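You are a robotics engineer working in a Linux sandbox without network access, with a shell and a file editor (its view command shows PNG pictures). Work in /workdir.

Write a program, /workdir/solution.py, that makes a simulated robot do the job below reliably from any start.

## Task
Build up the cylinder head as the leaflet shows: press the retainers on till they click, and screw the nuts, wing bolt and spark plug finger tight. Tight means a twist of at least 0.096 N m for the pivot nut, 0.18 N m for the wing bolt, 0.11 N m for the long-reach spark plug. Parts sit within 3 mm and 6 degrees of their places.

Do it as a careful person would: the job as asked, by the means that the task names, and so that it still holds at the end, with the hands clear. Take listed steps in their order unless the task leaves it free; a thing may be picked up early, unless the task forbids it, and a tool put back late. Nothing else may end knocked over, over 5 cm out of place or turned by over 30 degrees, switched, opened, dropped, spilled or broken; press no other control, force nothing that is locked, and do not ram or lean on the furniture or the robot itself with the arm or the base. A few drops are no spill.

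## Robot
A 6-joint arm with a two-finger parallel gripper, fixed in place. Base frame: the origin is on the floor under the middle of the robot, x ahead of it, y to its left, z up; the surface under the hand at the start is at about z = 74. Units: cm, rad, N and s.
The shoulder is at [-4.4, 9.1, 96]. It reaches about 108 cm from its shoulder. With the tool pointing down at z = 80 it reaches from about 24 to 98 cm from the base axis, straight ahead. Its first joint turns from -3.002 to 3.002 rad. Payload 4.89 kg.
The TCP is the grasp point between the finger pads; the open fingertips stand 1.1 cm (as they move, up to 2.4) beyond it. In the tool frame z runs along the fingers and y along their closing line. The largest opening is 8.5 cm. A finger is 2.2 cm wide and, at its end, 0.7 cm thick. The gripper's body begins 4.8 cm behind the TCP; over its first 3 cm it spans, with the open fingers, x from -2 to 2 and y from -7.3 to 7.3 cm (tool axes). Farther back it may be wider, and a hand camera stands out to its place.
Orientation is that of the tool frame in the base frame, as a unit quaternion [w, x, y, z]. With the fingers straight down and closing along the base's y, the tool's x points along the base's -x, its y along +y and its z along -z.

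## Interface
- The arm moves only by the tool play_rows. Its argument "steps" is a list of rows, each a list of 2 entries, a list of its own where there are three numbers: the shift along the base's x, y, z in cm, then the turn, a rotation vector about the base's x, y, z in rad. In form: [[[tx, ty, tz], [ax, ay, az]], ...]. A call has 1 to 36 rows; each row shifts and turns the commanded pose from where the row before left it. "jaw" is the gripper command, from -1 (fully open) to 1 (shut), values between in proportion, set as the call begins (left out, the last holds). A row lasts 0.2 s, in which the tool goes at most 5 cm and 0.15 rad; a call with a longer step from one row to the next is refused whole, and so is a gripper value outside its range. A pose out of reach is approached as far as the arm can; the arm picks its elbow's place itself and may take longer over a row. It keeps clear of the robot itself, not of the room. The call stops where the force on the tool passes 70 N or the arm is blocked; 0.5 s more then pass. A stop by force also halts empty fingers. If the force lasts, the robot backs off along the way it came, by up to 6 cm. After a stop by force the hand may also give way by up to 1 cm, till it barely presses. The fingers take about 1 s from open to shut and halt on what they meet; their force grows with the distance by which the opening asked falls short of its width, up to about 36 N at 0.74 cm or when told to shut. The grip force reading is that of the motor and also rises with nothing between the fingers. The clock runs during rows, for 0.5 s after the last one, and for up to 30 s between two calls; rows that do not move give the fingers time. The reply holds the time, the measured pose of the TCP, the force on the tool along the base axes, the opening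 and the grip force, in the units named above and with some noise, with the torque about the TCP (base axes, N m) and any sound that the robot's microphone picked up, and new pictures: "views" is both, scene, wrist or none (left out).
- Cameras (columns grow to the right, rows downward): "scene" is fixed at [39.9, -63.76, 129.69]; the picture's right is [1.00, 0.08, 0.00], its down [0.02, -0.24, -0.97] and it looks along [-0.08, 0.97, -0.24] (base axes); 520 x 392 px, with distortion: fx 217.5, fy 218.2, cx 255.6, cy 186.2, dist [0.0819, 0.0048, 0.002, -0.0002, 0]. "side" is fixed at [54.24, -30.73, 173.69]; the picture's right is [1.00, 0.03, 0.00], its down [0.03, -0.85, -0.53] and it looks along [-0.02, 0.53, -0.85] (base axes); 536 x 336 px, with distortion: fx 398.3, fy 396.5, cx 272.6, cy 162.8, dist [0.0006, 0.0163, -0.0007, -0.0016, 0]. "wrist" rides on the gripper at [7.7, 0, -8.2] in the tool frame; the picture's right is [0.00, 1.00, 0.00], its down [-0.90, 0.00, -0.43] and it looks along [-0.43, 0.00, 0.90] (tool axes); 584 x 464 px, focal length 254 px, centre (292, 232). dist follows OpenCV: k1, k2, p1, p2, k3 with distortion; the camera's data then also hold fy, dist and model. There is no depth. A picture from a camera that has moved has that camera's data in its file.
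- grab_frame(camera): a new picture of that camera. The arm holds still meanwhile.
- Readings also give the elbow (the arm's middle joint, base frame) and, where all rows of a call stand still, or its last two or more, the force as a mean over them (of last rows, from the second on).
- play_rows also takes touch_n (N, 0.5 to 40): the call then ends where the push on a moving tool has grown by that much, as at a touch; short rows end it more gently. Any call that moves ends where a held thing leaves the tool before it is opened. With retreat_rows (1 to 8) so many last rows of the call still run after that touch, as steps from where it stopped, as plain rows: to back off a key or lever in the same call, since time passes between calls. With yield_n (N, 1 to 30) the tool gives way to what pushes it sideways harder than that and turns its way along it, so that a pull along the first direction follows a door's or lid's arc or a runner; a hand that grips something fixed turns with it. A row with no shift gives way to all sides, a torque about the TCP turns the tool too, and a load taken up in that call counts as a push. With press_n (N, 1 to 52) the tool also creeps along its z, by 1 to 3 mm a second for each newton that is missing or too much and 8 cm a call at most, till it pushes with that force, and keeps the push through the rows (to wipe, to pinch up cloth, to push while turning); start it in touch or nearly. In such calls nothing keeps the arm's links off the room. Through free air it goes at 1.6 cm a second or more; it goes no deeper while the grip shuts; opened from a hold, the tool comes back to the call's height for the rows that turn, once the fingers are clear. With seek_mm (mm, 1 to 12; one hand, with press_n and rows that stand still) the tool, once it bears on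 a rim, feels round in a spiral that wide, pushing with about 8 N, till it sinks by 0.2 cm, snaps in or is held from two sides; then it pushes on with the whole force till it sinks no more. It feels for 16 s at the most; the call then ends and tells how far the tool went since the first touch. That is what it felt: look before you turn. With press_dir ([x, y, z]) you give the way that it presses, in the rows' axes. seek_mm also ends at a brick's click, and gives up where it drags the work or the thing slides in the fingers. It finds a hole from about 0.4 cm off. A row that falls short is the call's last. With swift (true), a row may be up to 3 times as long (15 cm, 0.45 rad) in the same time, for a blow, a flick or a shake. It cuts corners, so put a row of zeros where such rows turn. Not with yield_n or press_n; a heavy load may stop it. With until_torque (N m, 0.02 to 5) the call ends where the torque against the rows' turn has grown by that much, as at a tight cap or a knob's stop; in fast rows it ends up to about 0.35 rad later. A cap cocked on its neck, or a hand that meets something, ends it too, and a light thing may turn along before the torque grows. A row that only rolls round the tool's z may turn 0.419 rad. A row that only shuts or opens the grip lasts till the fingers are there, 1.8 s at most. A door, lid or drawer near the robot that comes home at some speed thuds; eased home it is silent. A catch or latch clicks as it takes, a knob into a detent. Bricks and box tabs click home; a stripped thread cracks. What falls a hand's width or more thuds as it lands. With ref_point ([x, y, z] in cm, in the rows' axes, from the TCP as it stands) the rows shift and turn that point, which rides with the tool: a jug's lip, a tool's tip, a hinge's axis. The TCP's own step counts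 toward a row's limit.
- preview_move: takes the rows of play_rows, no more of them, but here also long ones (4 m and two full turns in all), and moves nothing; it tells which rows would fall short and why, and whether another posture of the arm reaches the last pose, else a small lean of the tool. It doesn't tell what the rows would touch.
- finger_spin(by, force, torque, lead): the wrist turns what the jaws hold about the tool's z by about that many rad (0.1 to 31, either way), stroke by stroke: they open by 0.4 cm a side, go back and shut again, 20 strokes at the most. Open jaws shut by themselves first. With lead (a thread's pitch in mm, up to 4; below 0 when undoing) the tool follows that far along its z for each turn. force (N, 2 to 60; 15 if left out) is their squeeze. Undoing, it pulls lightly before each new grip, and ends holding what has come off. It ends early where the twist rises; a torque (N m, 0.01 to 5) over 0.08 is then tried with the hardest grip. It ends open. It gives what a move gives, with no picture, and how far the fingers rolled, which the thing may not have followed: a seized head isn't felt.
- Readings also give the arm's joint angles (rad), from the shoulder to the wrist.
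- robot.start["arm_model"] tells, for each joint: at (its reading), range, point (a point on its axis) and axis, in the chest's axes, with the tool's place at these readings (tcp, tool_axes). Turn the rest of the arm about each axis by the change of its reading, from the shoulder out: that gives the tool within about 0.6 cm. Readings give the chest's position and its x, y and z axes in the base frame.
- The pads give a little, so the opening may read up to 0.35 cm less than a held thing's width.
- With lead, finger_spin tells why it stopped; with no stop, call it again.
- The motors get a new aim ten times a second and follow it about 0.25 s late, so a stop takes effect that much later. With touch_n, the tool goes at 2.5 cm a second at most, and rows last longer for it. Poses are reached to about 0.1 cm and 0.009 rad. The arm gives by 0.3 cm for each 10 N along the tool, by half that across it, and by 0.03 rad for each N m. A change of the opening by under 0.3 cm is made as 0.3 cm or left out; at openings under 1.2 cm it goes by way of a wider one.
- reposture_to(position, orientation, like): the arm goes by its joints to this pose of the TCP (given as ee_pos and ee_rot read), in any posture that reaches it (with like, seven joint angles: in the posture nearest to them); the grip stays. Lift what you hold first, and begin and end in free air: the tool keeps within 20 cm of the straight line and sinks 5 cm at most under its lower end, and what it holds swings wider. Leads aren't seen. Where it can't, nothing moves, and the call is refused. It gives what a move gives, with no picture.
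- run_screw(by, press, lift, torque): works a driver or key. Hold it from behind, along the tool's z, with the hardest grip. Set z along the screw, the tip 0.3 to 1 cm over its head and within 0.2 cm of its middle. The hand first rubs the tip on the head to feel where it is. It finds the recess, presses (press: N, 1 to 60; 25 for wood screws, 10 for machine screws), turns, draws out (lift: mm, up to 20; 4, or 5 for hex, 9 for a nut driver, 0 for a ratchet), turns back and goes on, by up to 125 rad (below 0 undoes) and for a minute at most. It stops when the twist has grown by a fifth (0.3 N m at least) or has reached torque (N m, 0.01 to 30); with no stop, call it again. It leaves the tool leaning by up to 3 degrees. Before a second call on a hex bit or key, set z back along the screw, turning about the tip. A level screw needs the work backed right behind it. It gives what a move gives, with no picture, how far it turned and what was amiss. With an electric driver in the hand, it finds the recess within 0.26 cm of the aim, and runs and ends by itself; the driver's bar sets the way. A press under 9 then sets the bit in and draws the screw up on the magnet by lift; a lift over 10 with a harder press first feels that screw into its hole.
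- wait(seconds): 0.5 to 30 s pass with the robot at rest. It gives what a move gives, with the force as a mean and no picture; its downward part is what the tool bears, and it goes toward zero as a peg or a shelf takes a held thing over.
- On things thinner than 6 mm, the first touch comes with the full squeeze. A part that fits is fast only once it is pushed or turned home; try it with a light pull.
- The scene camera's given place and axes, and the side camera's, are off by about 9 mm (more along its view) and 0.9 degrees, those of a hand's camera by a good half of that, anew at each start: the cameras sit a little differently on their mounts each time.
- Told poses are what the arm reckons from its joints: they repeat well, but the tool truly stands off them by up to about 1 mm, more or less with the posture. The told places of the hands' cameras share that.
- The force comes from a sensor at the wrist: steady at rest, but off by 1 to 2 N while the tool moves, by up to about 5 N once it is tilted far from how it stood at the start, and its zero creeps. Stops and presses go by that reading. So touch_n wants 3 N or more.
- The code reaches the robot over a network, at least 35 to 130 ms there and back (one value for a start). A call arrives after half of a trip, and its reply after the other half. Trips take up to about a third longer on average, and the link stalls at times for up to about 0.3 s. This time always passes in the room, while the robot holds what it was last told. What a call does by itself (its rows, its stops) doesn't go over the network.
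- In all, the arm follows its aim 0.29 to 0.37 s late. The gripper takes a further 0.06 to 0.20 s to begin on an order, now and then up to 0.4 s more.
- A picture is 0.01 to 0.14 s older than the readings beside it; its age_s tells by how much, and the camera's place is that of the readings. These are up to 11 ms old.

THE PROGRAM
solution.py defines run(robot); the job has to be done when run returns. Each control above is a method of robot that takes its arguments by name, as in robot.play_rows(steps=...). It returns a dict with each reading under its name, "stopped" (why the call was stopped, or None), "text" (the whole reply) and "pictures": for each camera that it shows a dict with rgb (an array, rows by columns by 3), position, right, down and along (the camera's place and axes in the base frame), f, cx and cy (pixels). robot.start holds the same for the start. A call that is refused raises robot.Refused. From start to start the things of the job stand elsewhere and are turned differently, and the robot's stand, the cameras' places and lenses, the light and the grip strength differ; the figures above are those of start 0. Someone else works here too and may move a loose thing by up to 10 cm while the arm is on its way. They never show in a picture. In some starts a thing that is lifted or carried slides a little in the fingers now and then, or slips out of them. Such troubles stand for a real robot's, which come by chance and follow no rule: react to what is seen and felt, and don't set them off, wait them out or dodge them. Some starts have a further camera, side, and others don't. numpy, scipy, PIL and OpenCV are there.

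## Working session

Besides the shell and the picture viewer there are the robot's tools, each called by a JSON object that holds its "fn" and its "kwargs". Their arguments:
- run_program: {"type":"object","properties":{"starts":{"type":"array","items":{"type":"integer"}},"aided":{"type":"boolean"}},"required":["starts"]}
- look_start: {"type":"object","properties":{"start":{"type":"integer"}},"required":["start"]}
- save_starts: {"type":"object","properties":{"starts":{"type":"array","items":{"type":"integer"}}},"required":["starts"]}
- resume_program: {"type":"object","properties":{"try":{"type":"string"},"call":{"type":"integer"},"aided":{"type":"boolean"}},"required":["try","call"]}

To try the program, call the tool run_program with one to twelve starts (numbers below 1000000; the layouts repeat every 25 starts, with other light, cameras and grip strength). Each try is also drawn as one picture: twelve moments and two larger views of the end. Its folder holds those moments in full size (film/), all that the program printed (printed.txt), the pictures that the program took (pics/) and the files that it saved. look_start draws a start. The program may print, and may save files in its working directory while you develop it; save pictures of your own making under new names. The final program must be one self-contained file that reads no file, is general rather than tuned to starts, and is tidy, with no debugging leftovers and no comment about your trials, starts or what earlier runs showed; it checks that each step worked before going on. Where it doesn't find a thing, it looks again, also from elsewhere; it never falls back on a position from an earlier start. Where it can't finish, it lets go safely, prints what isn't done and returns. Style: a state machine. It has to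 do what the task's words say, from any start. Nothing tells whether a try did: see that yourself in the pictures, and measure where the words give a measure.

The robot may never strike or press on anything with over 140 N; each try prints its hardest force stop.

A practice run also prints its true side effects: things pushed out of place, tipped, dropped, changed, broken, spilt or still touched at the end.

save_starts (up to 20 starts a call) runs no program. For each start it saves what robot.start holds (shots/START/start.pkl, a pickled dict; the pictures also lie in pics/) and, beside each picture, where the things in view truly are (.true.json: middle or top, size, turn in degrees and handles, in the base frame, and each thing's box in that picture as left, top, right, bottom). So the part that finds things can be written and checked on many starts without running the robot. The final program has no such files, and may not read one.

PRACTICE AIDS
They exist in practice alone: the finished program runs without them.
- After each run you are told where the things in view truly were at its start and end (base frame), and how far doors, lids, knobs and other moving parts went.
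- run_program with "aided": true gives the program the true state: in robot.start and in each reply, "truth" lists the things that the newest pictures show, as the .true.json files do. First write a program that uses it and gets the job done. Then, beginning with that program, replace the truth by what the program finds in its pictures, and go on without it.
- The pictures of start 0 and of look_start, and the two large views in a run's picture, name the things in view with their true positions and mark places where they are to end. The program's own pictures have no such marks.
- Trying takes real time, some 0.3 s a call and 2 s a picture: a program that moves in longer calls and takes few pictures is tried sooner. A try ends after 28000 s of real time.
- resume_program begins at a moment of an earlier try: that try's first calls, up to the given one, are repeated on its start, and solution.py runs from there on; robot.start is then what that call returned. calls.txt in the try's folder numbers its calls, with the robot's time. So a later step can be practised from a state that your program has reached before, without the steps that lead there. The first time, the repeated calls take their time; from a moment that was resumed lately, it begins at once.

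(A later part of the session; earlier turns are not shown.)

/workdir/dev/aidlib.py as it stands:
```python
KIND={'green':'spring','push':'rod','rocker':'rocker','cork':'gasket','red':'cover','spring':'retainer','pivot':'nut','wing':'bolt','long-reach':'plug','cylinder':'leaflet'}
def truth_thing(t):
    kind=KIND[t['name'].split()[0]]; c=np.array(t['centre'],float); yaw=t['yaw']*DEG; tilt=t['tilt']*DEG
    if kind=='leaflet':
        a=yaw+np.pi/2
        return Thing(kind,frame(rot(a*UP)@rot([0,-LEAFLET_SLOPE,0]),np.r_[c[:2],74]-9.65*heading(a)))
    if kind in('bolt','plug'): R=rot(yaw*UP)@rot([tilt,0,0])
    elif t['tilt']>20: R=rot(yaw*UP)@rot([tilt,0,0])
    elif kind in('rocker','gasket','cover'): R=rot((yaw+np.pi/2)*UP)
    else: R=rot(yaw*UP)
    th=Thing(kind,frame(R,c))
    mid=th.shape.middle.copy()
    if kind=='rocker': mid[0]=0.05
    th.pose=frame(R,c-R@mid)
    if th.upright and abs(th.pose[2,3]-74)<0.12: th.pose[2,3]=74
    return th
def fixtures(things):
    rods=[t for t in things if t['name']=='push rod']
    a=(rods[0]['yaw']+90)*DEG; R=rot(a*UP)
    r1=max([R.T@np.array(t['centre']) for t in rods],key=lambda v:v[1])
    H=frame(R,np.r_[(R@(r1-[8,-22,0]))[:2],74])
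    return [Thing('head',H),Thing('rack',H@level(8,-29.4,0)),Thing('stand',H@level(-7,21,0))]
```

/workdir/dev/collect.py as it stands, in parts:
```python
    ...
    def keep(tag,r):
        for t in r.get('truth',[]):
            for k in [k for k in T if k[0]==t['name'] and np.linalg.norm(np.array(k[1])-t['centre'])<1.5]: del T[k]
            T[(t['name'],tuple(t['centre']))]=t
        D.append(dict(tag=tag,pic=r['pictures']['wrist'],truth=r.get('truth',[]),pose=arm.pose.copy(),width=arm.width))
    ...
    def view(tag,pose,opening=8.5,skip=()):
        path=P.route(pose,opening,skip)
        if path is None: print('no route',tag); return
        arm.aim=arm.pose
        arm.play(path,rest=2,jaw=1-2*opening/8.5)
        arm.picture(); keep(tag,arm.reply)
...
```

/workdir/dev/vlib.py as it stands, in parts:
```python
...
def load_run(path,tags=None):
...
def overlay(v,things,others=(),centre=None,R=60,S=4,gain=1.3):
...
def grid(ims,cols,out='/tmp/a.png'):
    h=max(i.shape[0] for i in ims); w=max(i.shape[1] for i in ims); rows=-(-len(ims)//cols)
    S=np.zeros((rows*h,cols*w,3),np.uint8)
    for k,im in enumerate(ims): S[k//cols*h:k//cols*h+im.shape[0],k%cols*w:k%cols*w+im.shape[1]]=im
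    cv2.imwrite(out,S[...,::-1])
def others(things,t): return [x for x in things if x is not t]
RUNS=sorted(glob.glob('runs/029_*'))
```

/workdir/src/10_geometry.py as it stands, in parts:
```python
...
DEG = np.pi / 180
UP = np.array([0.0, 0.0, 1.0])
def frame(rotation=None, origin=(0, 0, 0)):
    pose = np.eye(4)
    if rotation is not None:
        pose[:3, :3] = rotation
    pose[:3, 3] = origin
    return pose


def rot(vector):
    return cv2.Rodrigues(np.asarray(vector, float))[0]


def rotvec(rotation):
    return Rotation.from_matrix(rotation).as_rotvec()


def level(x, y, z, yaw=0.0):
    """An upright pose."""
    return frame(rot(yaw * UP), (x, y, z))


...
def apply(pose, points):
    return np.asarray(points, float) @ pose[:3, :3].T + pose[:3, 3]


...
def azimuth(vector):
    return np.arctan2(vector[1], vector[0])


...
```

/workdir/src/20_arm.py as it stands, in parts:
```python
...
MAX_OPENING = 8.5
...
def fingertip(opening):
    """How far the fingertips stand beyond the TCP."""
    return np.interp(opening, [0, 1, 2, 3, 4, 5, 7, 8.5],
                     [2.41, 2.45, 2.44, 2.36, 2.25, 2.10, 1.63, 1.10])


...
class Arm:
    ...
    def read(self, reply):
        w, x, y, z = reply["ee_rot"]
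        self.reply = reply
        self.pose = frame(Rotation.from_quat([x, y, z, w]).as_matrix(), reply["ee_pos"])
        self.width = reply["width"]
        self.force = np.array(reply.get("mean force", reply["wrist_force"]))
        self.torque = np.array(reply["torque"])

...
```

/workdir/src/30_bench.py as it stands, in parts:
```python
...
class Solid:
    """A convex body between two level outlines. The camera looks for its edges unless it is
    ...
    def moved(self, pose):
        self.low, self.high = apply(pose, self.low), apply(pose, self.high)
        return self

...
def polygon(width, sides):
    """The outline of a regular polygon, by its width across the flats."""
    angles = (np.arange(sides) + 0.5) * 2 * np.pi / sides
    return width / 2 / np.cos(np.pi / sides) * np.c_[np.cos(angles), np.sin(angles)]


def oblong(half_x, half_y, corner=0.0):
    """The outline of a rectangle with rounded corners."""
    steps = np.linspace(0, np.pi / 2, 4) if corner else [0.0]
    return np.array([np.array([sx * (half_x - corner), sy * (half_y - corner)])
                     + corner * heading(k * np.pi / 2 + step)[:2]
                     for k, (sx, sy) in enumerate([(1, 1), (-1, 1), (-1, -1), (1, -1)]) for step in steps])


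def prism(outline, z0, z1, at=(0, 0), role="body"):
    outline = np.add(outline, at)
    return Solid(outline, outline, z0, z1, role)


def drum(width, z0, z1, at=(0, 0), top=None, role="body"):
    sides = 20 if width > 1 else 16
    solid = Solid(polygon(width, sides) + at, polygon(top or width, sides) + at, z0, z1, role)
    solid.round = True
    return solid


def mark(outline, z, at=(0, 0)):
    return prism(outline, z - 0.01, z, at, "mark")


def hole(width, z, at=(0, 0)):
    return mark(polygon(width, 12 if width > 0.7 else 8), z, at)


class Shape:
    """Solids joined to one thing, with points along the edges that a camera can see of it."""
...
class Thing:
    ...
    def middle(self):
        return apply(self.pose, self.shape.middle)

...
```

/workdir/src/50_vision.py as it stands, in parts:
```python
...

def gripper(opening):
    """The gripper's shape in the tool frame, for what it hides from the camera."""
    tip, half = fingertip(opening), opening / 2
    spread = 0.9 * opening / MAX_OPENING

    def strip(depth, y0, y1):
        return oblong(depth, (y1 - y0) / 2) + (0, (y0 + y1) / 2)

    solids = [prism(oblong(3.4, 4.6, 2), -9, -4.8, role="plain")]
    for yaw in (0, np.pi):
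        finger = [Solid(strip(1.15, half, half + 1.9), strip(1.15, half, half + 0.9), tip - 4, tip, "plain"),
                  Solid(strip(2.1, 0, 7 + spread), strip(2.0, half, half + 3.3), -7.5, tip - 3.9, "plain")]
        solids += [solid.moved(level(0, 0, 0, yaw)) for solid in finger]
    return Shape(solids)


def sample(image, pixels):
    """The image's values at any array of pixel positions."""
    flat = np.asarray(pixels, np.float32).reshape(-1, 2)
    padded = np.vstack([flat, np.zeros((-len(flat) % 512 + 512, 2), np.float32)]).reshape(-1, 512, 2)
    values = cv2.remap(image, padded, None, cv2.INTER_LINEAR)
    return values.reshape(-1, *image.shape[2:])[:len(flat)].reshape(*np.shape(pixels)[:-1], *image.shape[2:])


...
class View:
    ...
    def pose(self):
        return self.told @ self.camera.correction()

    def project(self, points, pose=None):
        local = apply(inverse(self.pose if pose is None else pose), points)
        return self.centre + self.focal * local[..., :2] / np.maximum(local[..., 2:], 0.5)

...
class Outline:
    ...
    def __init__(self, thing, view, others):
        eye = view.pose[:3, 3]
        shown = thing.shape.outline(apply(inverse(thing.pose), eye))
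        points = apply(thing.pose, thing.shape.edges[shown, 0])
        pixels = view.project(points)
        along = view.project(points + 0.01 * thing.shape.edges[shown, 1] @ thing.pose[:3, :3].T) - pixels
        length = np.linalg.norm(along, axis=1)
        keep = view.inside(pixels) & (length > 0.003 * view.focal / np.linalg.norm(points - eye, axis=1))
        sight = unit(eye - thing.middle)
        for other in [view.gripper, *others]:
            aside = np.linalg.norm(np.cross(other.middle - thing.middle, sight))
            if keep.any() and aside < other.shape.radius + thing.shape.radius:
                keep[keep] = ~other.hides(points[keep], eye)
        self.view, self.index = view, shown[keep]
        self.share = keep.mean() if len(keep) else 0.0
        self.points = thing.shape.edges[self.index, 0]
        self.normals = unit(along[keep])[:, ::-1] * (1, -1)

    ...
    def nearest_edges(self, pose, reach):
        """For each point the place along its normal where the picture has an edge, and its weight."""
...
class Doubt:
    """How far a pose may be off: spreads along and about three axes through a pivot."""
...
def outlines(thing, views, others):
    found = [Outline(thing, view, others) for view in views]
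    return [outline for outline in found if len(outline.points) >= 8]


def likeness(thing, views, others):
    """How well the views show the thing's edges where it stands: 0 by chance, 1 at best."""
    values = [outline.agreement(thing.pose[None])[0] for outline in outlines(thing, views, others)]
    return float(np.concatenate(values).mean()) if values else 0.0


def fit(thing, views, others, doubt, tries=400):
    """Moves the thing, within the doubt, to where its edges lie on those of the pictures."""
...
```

View /tmp/a.png

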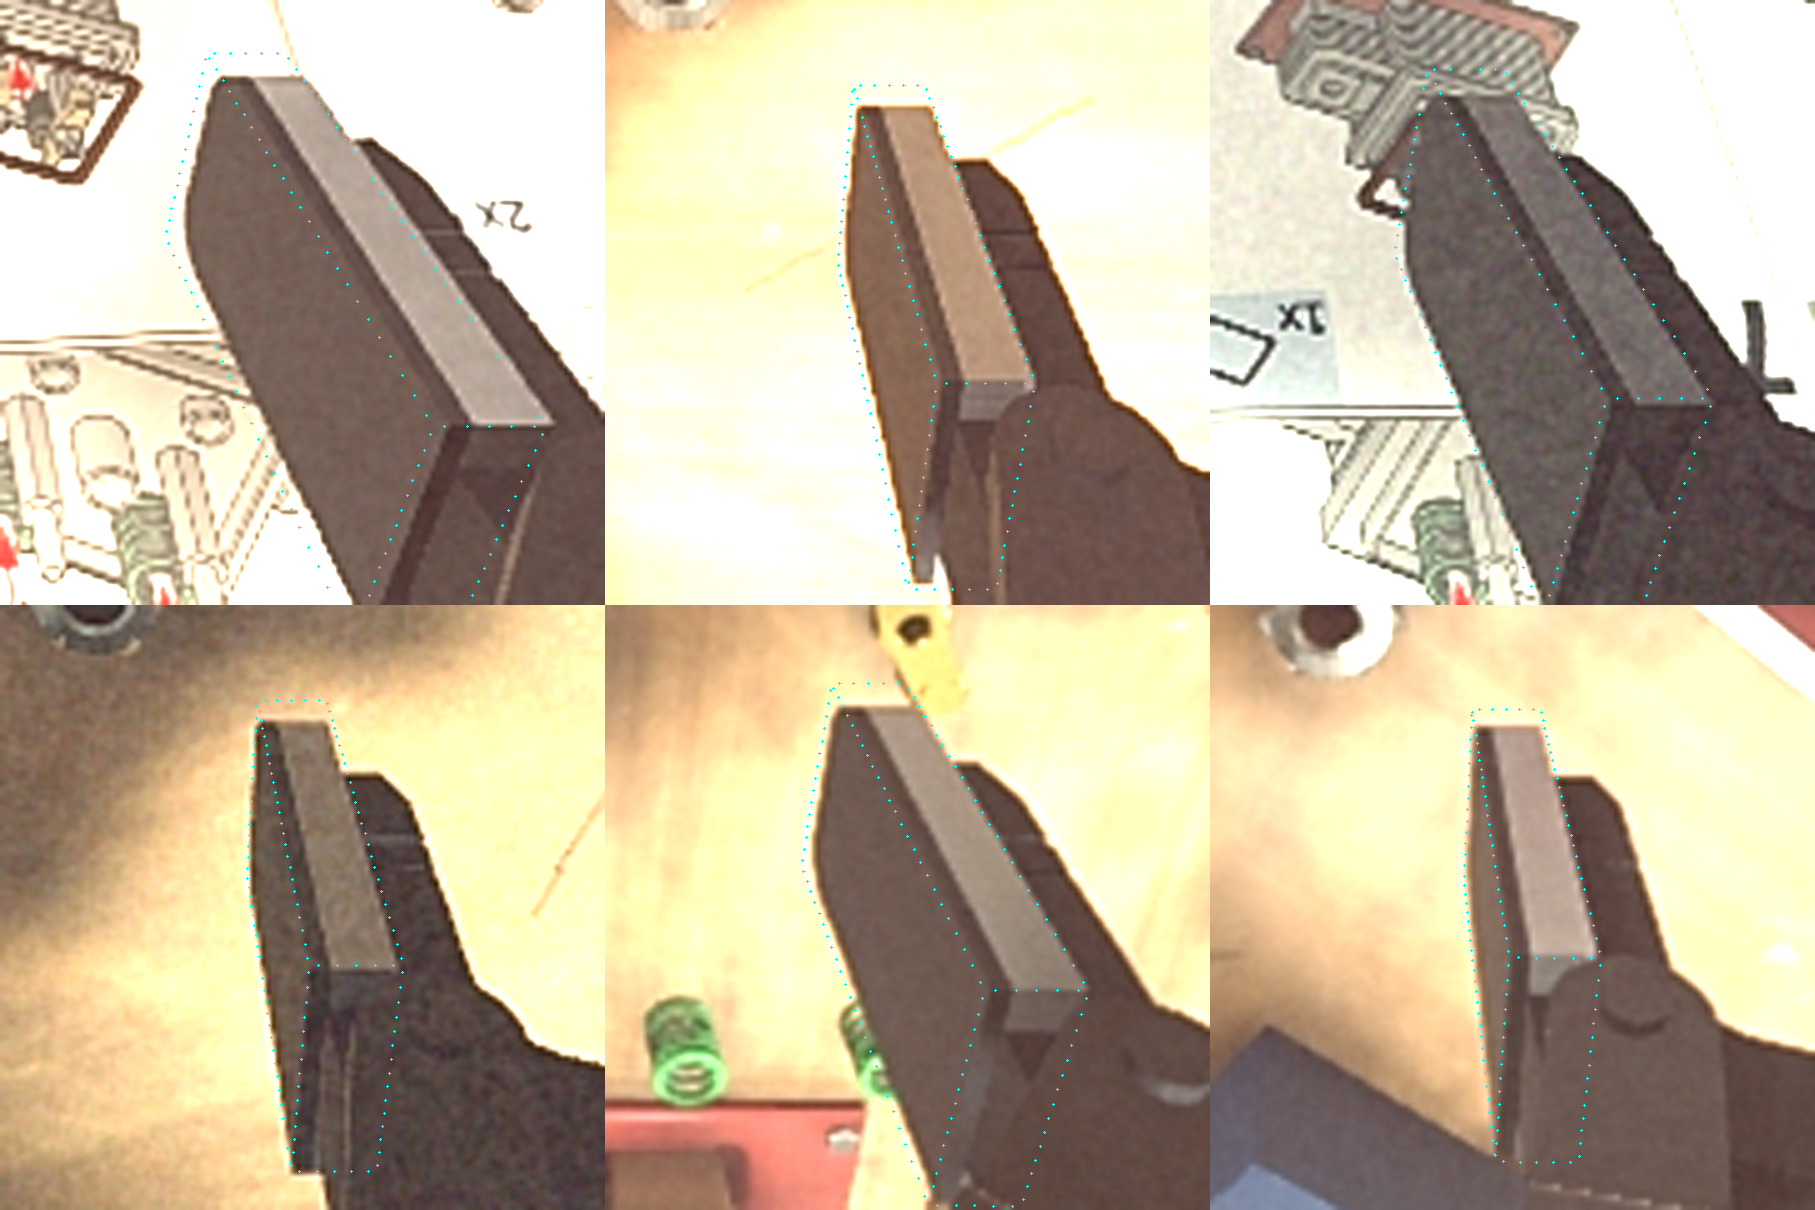

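```bash
cd /workdir; python - <<'E'
s=open('src/50_vision.py').read()
a=s.index('def gripper('); b=s.index('def sample(')
s=s[:a]+'''def gripper(opening):
    """The gripper's shape in the tool frame. It hides things; only its pads' edges are looked for."""
    tip, half = fingertip(opening), opening / 2
    spread = opening / MAX_OPENING

    def strip(depth, y0, y1):
        return oblong(depth, (y1 - y0) / 2) + (0, (y0 + y1) / 2)

    face = np.vstack([oblong(1.1, 1.875, 0.5)[:8], oblong(1.1, 1.875)[2:]])
    solids = [prism(oblong(3.9, 5.5, 2), -9, -5.6, role="plain")]
    for yaw in (0, np.pi):
        finger = [prism(face, -half - 0.74, -half - 0.04, (0, tip - 1.875)).moved(ON_EDGE),
                  Solid(strip(0.9, half + 0.75, half + 1.9), strip(0.8, half + 0.75, half + 1.4),
                        tip - 3.8, tip - 0.7, "plain"),
                  Solid(strip(2.0, 0.4 + spread, 6.6), strip(1.5, half + 0.3, half + 2.8),
                        -6.5, tip - 4.2, "plain")]
        solids += [solid.moved(level(0, 0, 0, yaw)) for solid in finger]
    return Shape(solids)


'''+s[b:]
s=s.replace("if keep.any() and aside <","if other is not thing and keep.any() and aside <")
open('src/50_vision.py','w').write(s)
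E
cat >> dev/vlib.py <<'E'
def resting(t,s=0.15):
    if t.kind in('bolt','plug') or not t.upright:
        return Doubt(t.pose,t.middle,(s,s,0.1),(0.03,0.03,0.03),rot(azimuth(t.pose[:3,2])*UP))
    if t.kind=='rod': return Doubt(t.pose,t.pose[:3,3],(.05,.05,0.03),(0.02,0.02,0))
    return Doubt(t.pose,t.middle,(s,s,0.03),(0,0,0 if t.kind in('spring','retainer') else 0.05))
def closeviews(VS,t): return [v for v in VS if v.target is not None and np.linalg.norm(v.target[:2]-t.middle[:2])<1.0]
E
cat > /tmp/t.py <<'E'
exec(open('dev/vlib.py').read())
ims=[]
for r in (RUNS[1],RUNS[5]):
  cam,VS,TH=load_run(r)
  for k,R in (('spring',30),('retainer',30),('nut',30),('rocker',65),('bolt',100),('plug',80)):
    t=[t for t in TH if t.kind==k][0]; vs=closeviews(VS,t); p0=t.pose.copy(); t0=time.time()
    fit(t,vs,others(TH,t),resting(t))
    print(k,np.round(t.pose[:3,3]-p0[:3,3],2),np.round(rotvec(t.pose[:3,:3]@p0[:3,:3].T)/DEG,1),'%.2f'%likeness(t,vs,others(TH,t)),'%.2fs'%(time.time()-t0))
    for v in vs: ims.append(overlay(v,[t],TH,centre=t.middle,R=R,S=(150 if R==30 else 300)/R/1.02,gain=1.6))
grid([i for i in ims if i.shape[0]<400],6,'/tmp/a.png'); grid([i for i in ims if i.shape[0]>400][:6]+[i for i in ims if i.shape[0]>400][6::2],3,'/tmp/b.png')
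E
python /tmp/t.py
```

```text
spring [ 0.05  0.06 -0.01] [0. 0. 0.] 0.90 0.04s
retainer [-0.03  0.02 -0.01] [0. 0. 0.] 0.72 0.04s
nut [ 0.05  0.05 -0.  ] [ 0.  0. -0.] 0.53 0.03s
rocker [-0.07  0.12  0.  ] [ 0.   0.  -0.2] 0.73 0.04s
bolt [ 0.15 -0.12  0.  ] [-0.6 -0.6 -0.3] 0.45 0.06s
plug [-0.06  0.04  0.  ] [ 0.3 -0.5  0.5] 0.60 0.05s
spring [ 0.01  0.05 -0.  ] [0. 0. 0.] 0.81 0.04s
retainer [0.01 0.07 0.  ] [0. 0. 0.] 0.75 0.04s
nut [ 0.03  0.05 -0.  ] [0.  0.  0.1] 0.50 0.03s
rocker [0.03 0.14 0.  ] [0.  0.  0.1] 0.79 0.05s
bolt [ 0.1   0.1  -0.13] [-0.5  1.   0.3] 0.53 0.06s
plug [0.09 0.11 0.01] [-0.4  0.5  0.2] 0.51 0.06s
```

View /tmp/a.png

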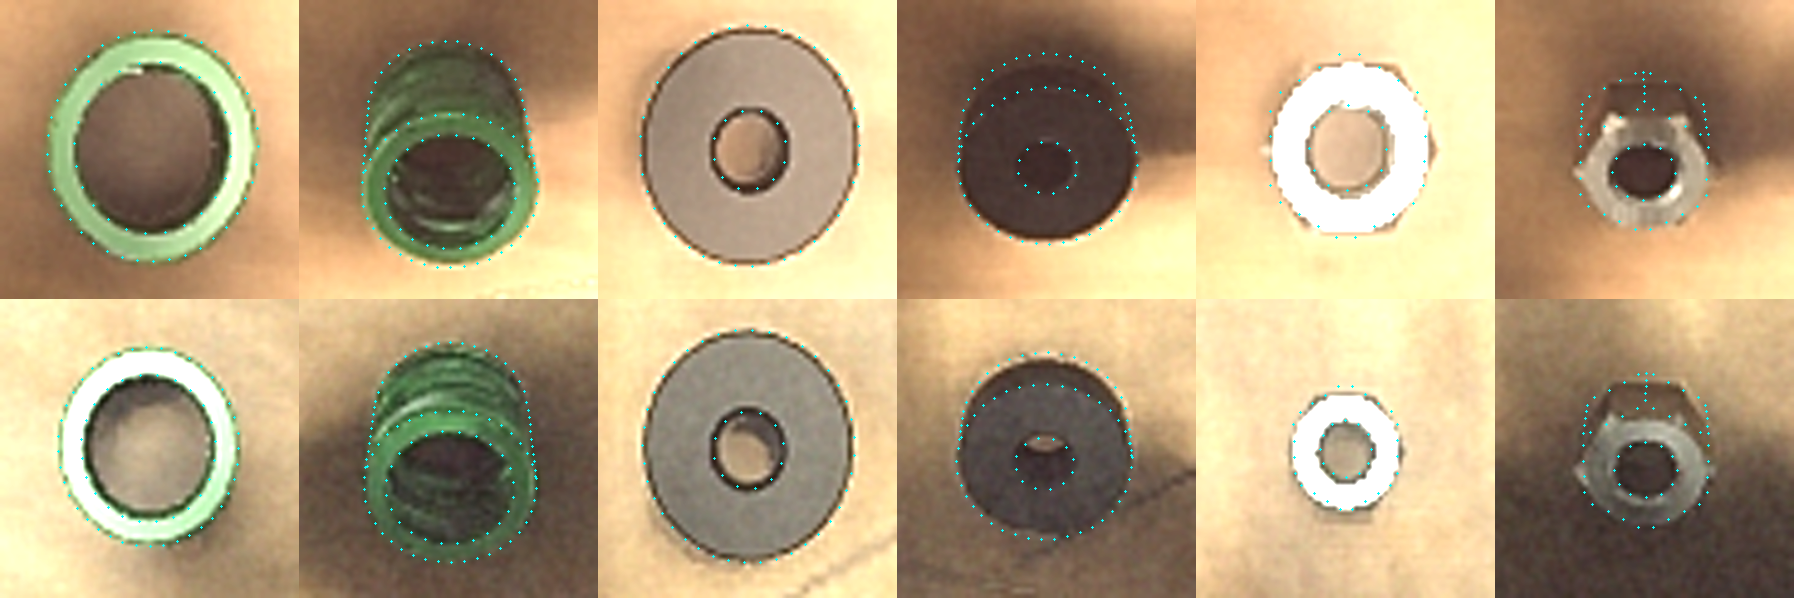

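View /tmp/b.png

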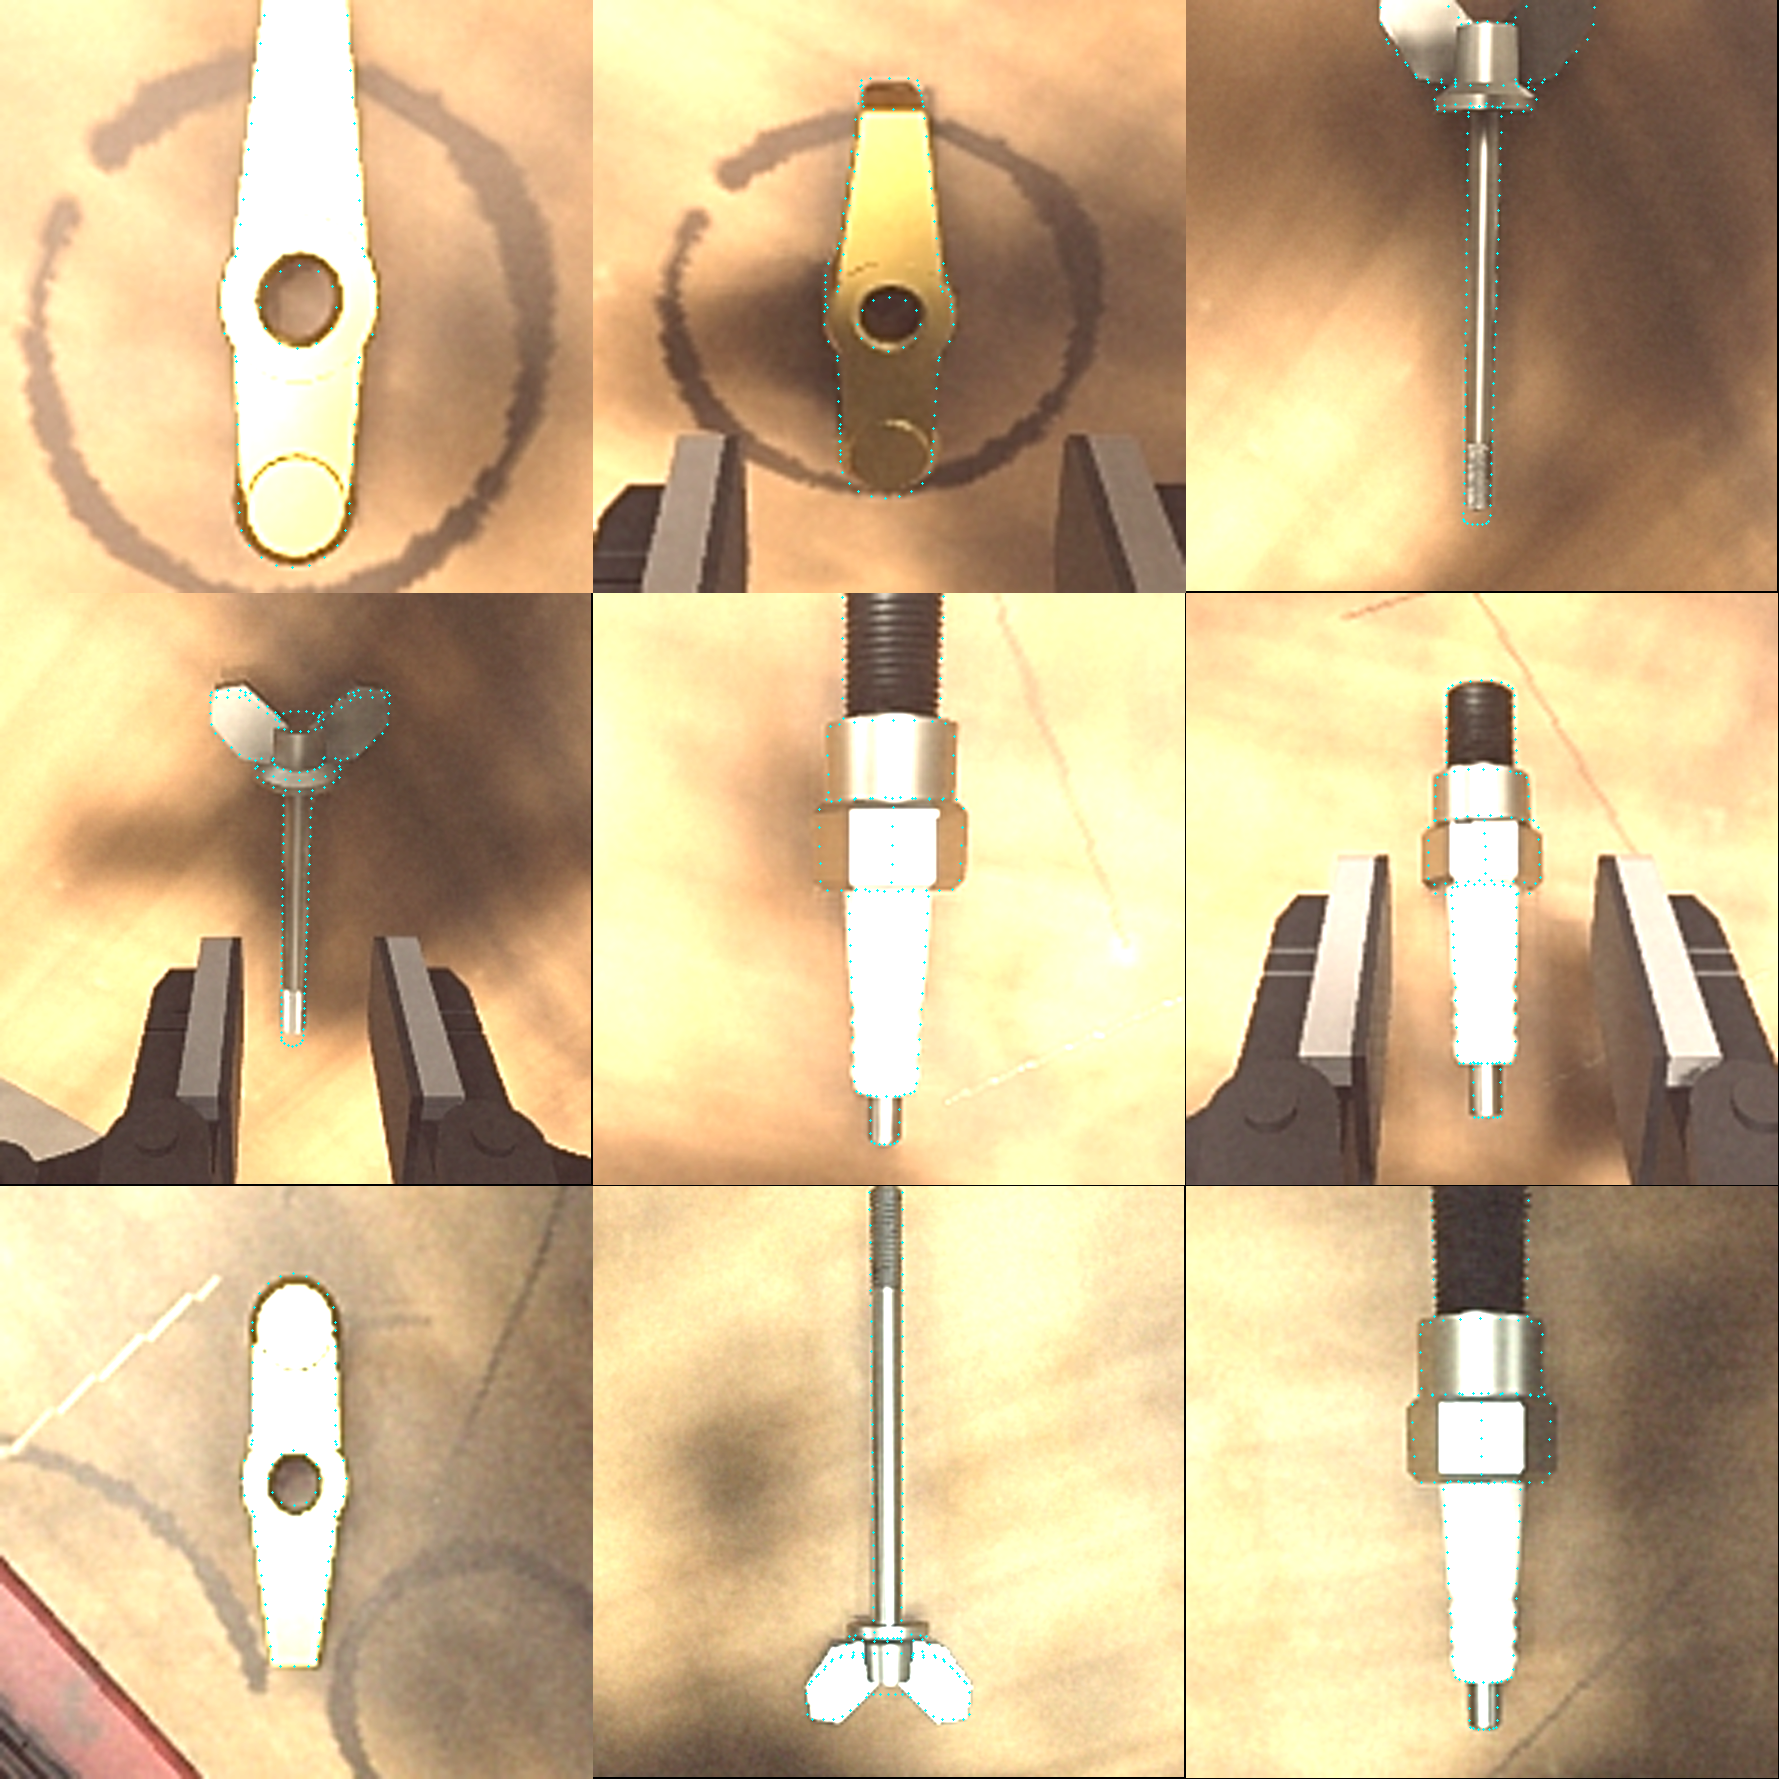

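```bash
cd /workdir; cat > dev/dims.py <<'E'
exec(open('dev/vlib.py').read())
def wing(p): return np.array([(0.3,p['w0']),(p['wx1'],p['w0']),(p['ws'],p['w1']),(p['ws2'],p['w2']),(p['wx2'],p['w3']),(0.3,p['w4'])])
M={
'spring':(dict(d=2.3,h=2.4,i=1.7),lambda p:Shape([drum(p['d'],0,p['h']),hole(p['i'],p['h'])])),
'retainer':(dict(d=2.4,h=1.1,i=0.8,z=0.1),lambda p:Shape([drum(p['d'],p['z'],p['h']),hole(p['i'],p['h'])])),
'nut':(dict(d=1.7,h=1.15,i=0.85,z=0.05,hh=1.2),lambda p:Shape([prism(polygon(p['d'],6),p['z'],p['h']),hole(p['i'],p['hh'])])),
'rocker':(dict(b=1.9,h=1.4,r=1.45,rx=2.45,i=0.95,tx=3.2,tw=.42,bw=.85,aw=.75),lambda p:Shape([drum(p['b'],0,p['h']),drum(p['r'],0,p['h'],(-p['rx'],0)),hole(p['i'],p['h']),
   prism([(-p['rx'],-p['r']/2),(0,-p['aw']),(0,p['aw']),(-p['rx'],p['r']/2)],0,p['h']),prism([(0,-p['bw']),(p['tx'],-p['tw']),(p['tx'],p['tw']),(0,p['bw'])],0,p['h'])])),
'bolt':(dict(d=.6,c0=7.75,c1=8.0,cd=1.7,hd=1.08,h1=8.95,w0=8.2,wx1=1.15,ws=1.8,w1=8.9,ws2=1.75,w2=9.55,wx2=1.1,w3=9.65,w4=8.9),lambda p:Shape([drum(p['d'],0,p['c0']),drum(p['cd'],p['c0'],p['c1']),drum(p['hd'],p['c1'],p['h1'])]+[prism(wing(p),-.2,.2).moved(level(0,0,0,y)@ON_EDGE) for y in (0,np.pi)])),
'plug':(dict(d0=1.4,z1=1.9,d1=1.85,z2=2.95,af=2.1,z3=4.05,d3=1.25,d4=1.05,z4=7.2,d5=.5,z5=8.1),lambda p:Shape([drum(p['d0'],0,p['z1']),drum(p['d1'],p['z1'],p['z2']),prism(polygon(p['af'],6),p['z2'],p['z3']),drum(p['d3'],p['z3'],p['z4'],top=p['d4']),drum(p['d5'],p['z4'],p['z5'])])),
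'gasket':(dict(x=5.35,y=5.75,c=.8,xi=4.65,yi=5.05,ci=.5,h=.3),lambda p:Shape([prism(oblong(0.1,5),0,0.1,(5,0),'plain'),mark(oblong(p['x'],p['y'],p['c']),p['h']),mark(oblong(p['xi'],p['yi'],p['ci']),p['h'])],0.5)),
'cover':(dict(x=5.3,y=5.7,c=.9,xt=4.7,yt=5.1,h=6.6,kx=1.68,ky=2.3,kc=.5,kh=8.1,i=.75),lambda p:Shape([Solid(oblong(p['x'],p['y'],p['c']),oblong(p['xt'],p['yt'],p['c']),0,p['h']),prism(oblong(p['kx'],p['ky'],p['kc']),p['h'],p['kh']),hole(p['i'],p['kh'])],.35)),
'rack':(dict(x=1.6,y=9.6,h=3,b=-2.05,p=-7.3,bd=.75,pd=1.55,r1=7.4,r2=2.9,rd=.75),lambda p:Shape([prism(oblong(p['x'],p['y']),0,p['h']),hole(p['bd'],p['h'],(0,p['b'])),hole(p['pd'],p['h'],(0,p['p'])),hole(p['rd'],p['h'],(0,p['r1'])),hole(p['rd'],p['h'],(0,p['r2']))],.4)),
'stand':(dict(x=5.75,y=4,z=.4,h=1.4,w=.4),lambda p:Shape([prism(oblong(p['x'],p['y']),0,p['z'])]+[prism(oblong(p['x'],p['w']),p['z'],p['h'],(0,s*(p['y']-p['w']))) for s in (-1,1)],.5)),
'head':(dict(px=6.9,py=9.85,pc=-2.15,ph=.6,dx=5.4,dy=5.8,d0=9,d1=10,post=1.7,pz=12,pi=1.15,lx=4.6,ly=5,lz=10.8,lw=.25,hd=1.5,hz=8.45,hy=-9,sd=1.3,sz=10.5,si=.8,sx=-2.4,y=2.6,td=.8,tz=16,t0=13.6,vd=.6,vz=13.45,vx=2.6),
  lambda p:Shape([prism(oblong(p['px'],p['py']),0,p['ph'],(0,p['pc'])),prism(oblong(5.1,5.5,1),0.6,9,role='plain'),prism(oblong(p['dx'],p['dy']),p['d0'],p['d1']),drum(p['post'],p['d1'],p['pz']),hole(p['pi'],p['pz']),
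   mark(oblong(p['lx'],p['ly'],.5),p['lz']),mark(oblong(p['lx']-p['lw'],p['ly']-p['lw'],.3),p['lz']),prism(oblong(3.2,3.2),.6,6,(0,-8.2),'plain'),prism(oblong(1.9,2.9),6,p['hz'],(0,-7.9),'plain'),hole(p['hd'],p['hz'],(0,p['hy'])),prism(oblong(3,1.5),2.5,8.5,(0,6.5),'plain')]
   +[s for y in (-p['y'],p['y']) for s in (drum(p['sd'],p['d1'],p['sz'],(p['sx'],y)),hole(p['si'],p['sz'],(p['sx'],y)),drum(1.4,p['d1'],p['t0'],(0,y),role='plain'),drum(p['td'],p['t0'],p['tz'],(0,y)),drum(p['vd'],p['d1'],p['vz'],(p['vx'],y)))],.3)),
}
DATA=[load_run(r,('start','over','survey','head','above','pre')) for r in [RUNS[k] for k in (0,1,3,5,7,9)]]
def merit(t,vs,oth):
    v=[]
    for o in outlines(t,vs,oth):
        tg,w=o.nearest_edges(t.pose,2.0); e=tg-(o.view.project(apply(t.pose,o.points))*o.normals).sum(1)
        v.append(w*np.exp(-(e/0.8)**2))
    return np.concatenate(v).mean() if v else 0
for k in sys.argv[1:]:
    p,mk=M[k]; inst=[]
    for cam,VS,TH in DATA:
        for t in TH:
            if t.kind!=k: continue
            vs=closeviews(VS,t)
            if k=='head': vs=[v for v in VS if v.tag=='head']
            if k=='stand': vs=closeviews(VS,[x for x in TH if x.kind=='gasket'][0])
            if k in('rack','cover','gasket','stand'): vs=vs+sorted([v for v in VS if v.tag in('survey','head')],key=lambda v:np.linalg.norm(v.pose[:3,3]-t.middle))[:3]
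            if k in('nut','plug'): t.pose=t.pose@level(0,0,0,30*DEG)
            t.shape=mk(p); fit(t,vs,others(TH,t),resting(t,.3))
            if likeness(t,vs,others(TH,t))>0.3: inst.append((t,vs,others(TH,t)))
    def score(p,refit):
        sh=mk(p); s=0
        for t,vs,oth in inst:
            t.shape=sh
            if refit: fit(t,vs,oth,resting(t),0)
            s+=merit(t,vs,oth)
        return s/len(inst)
    s0=score(p,True)
    for rnd in range(3):
        for n in p:
            ds=np.array([-.12,-.08,-.04,0,.04,.08,.12])*(1 if rnd else 2)
            sc=np.array([score({**p,n:p[n]+d},False) for d in ds])
            w=np.maximum(sc-(sc.max()-0.35*np.ptp(sc)),0); p[n]=round(float(p[n]+(w@ds)/max(w.sum(),1e-9)),3)
        s1=score(p,True)
    print(k,len(inst),'%.3f -> %.3f'%(s0,s1),{a:round(b,2) for a,b in p.items()},flush=True)
E
(python dev/dims.py spring retainer nut rocker bolt plug gasket > /tmp/d1.txt 2>&1 &) ; timeout 570 python dev/dims.py cover rack stand head; cat /tmp/d1.txt
```

```text
cover 6 0.350 -> 0.463 {'x': 5.36, 'y': 5.76, 'c': 0.65, 'xt': 4.74, 'yt': 5.14, 'h': 6.48, 'kx': 1.68, 'ky': 2.31, 'kc': 0.59, 'kh': 8.07, 'i': 0.69}
rack 6 0.321 -> 0.432 {'x': 1.67, 'y': 9.46, 'h': 3.0, 'b': -2.03, 'p': -7.32, 'bd': 0.71, 'pd': 1.49, 'r1': 7.45, 'r2': 2.97, 'rd': 0.57}
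stand 6 0.326 -> 0.463 {'x': 5.75, 'y': 3.89, 'z': 0.45, 'h': 1.42, 'w': 0.38}
head 6 0.411 -> 0.590 {'px': 7.01, 'py': 9.99, 'pc': -2.19, 'ph': 0.68, 'dx': 5.37, 'dy': 5.77, 'd0': 9.45, 'd1': 10.07, 'post': 1.78, 'pz': 12.05, 'pi': 1.33, 'lx': 4.62, 'ly': 5.02, 'lz': 10.65, 'lw': 0.19, 'hd': 1.51, 'hz': 8.49, 'hy': -9.0, 'sd': 1.01, 'sz': 10.67, 'si': 1.01, 'sx': -2.4, 'y': 2.6, 'td': 0.77, 'tz': 16.04, 't0': 14.03, 'vd': 0.37, 'vz': 13.68, 'vx': 2.45}
```

```bash
sleep 20; cat /tmp/d1.txt; free -m; pgrep -af dims
```

```text
               total        used        free      shared  buff/cache   available
Mem:            3984         329        3696          13         165        3655
Swap:              0           0           0
```

```bash
cd /workdir; timeout 570 python dev/dims.py spring retainer nut rocker bolt plug gasket
```

```text
spring 12 0.511 -> 0.676 {'d': 2.22, 'h': 2.39, 'i': 1.68}
retainer 12 0.418 -> 0.547 {'d': 2.38, 'h': 1.05, 'i': 0.65, 'z': 0.35}
nut 12 0.381 -> 0.468 {'d': 1.64, 'h': 1.13, 'i': 0.98, 'z': 0.08, 'hh': 1.25}
rocker 11 0.430 -> 0.499 {'b': 1.85, 'h': 1.28, 'r': 1.52, 'rx': 2.43, 'i': 0.97, 'tx': 3.12, 'tw': 0.41, 'bw': 0.85, 'aw': 0.73}
bolt 6 0.399 -> 0.477 {'d': 0.57, 'c0': 7.82, 'c1': 7.83, 'cd': 1.43, 'hd': 1.06, 'h1': 9.01, 'w0': 8.21, 'wx1': 1.11, 'ws': 1.74, 'w1': 8.96, 'ws2': 1.73, 'w2': 9.85, 'wx2': 0.96, 'w3': 9.83, 'w4': 9.07}
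plug 6 0.506 -> 0.607 {'d0': 1.32, 'z1': 1.86, 'd1': 1.93, 'z2': 2.95, 'af': 2.09, 'z3': 4.01, 'd3': 1.33, 'd4': 1.0, 'z4': 7.21, 'd5': 0.18, 'z5': 8.09}
gasket 6 0.554 -> 0.711 {'x': 5.39, 'y': 5.81, 'c': 0.77, 'xi': 4.68, 'yi': 5.09, 'ci': 0.58, 'h': 0.27}
```

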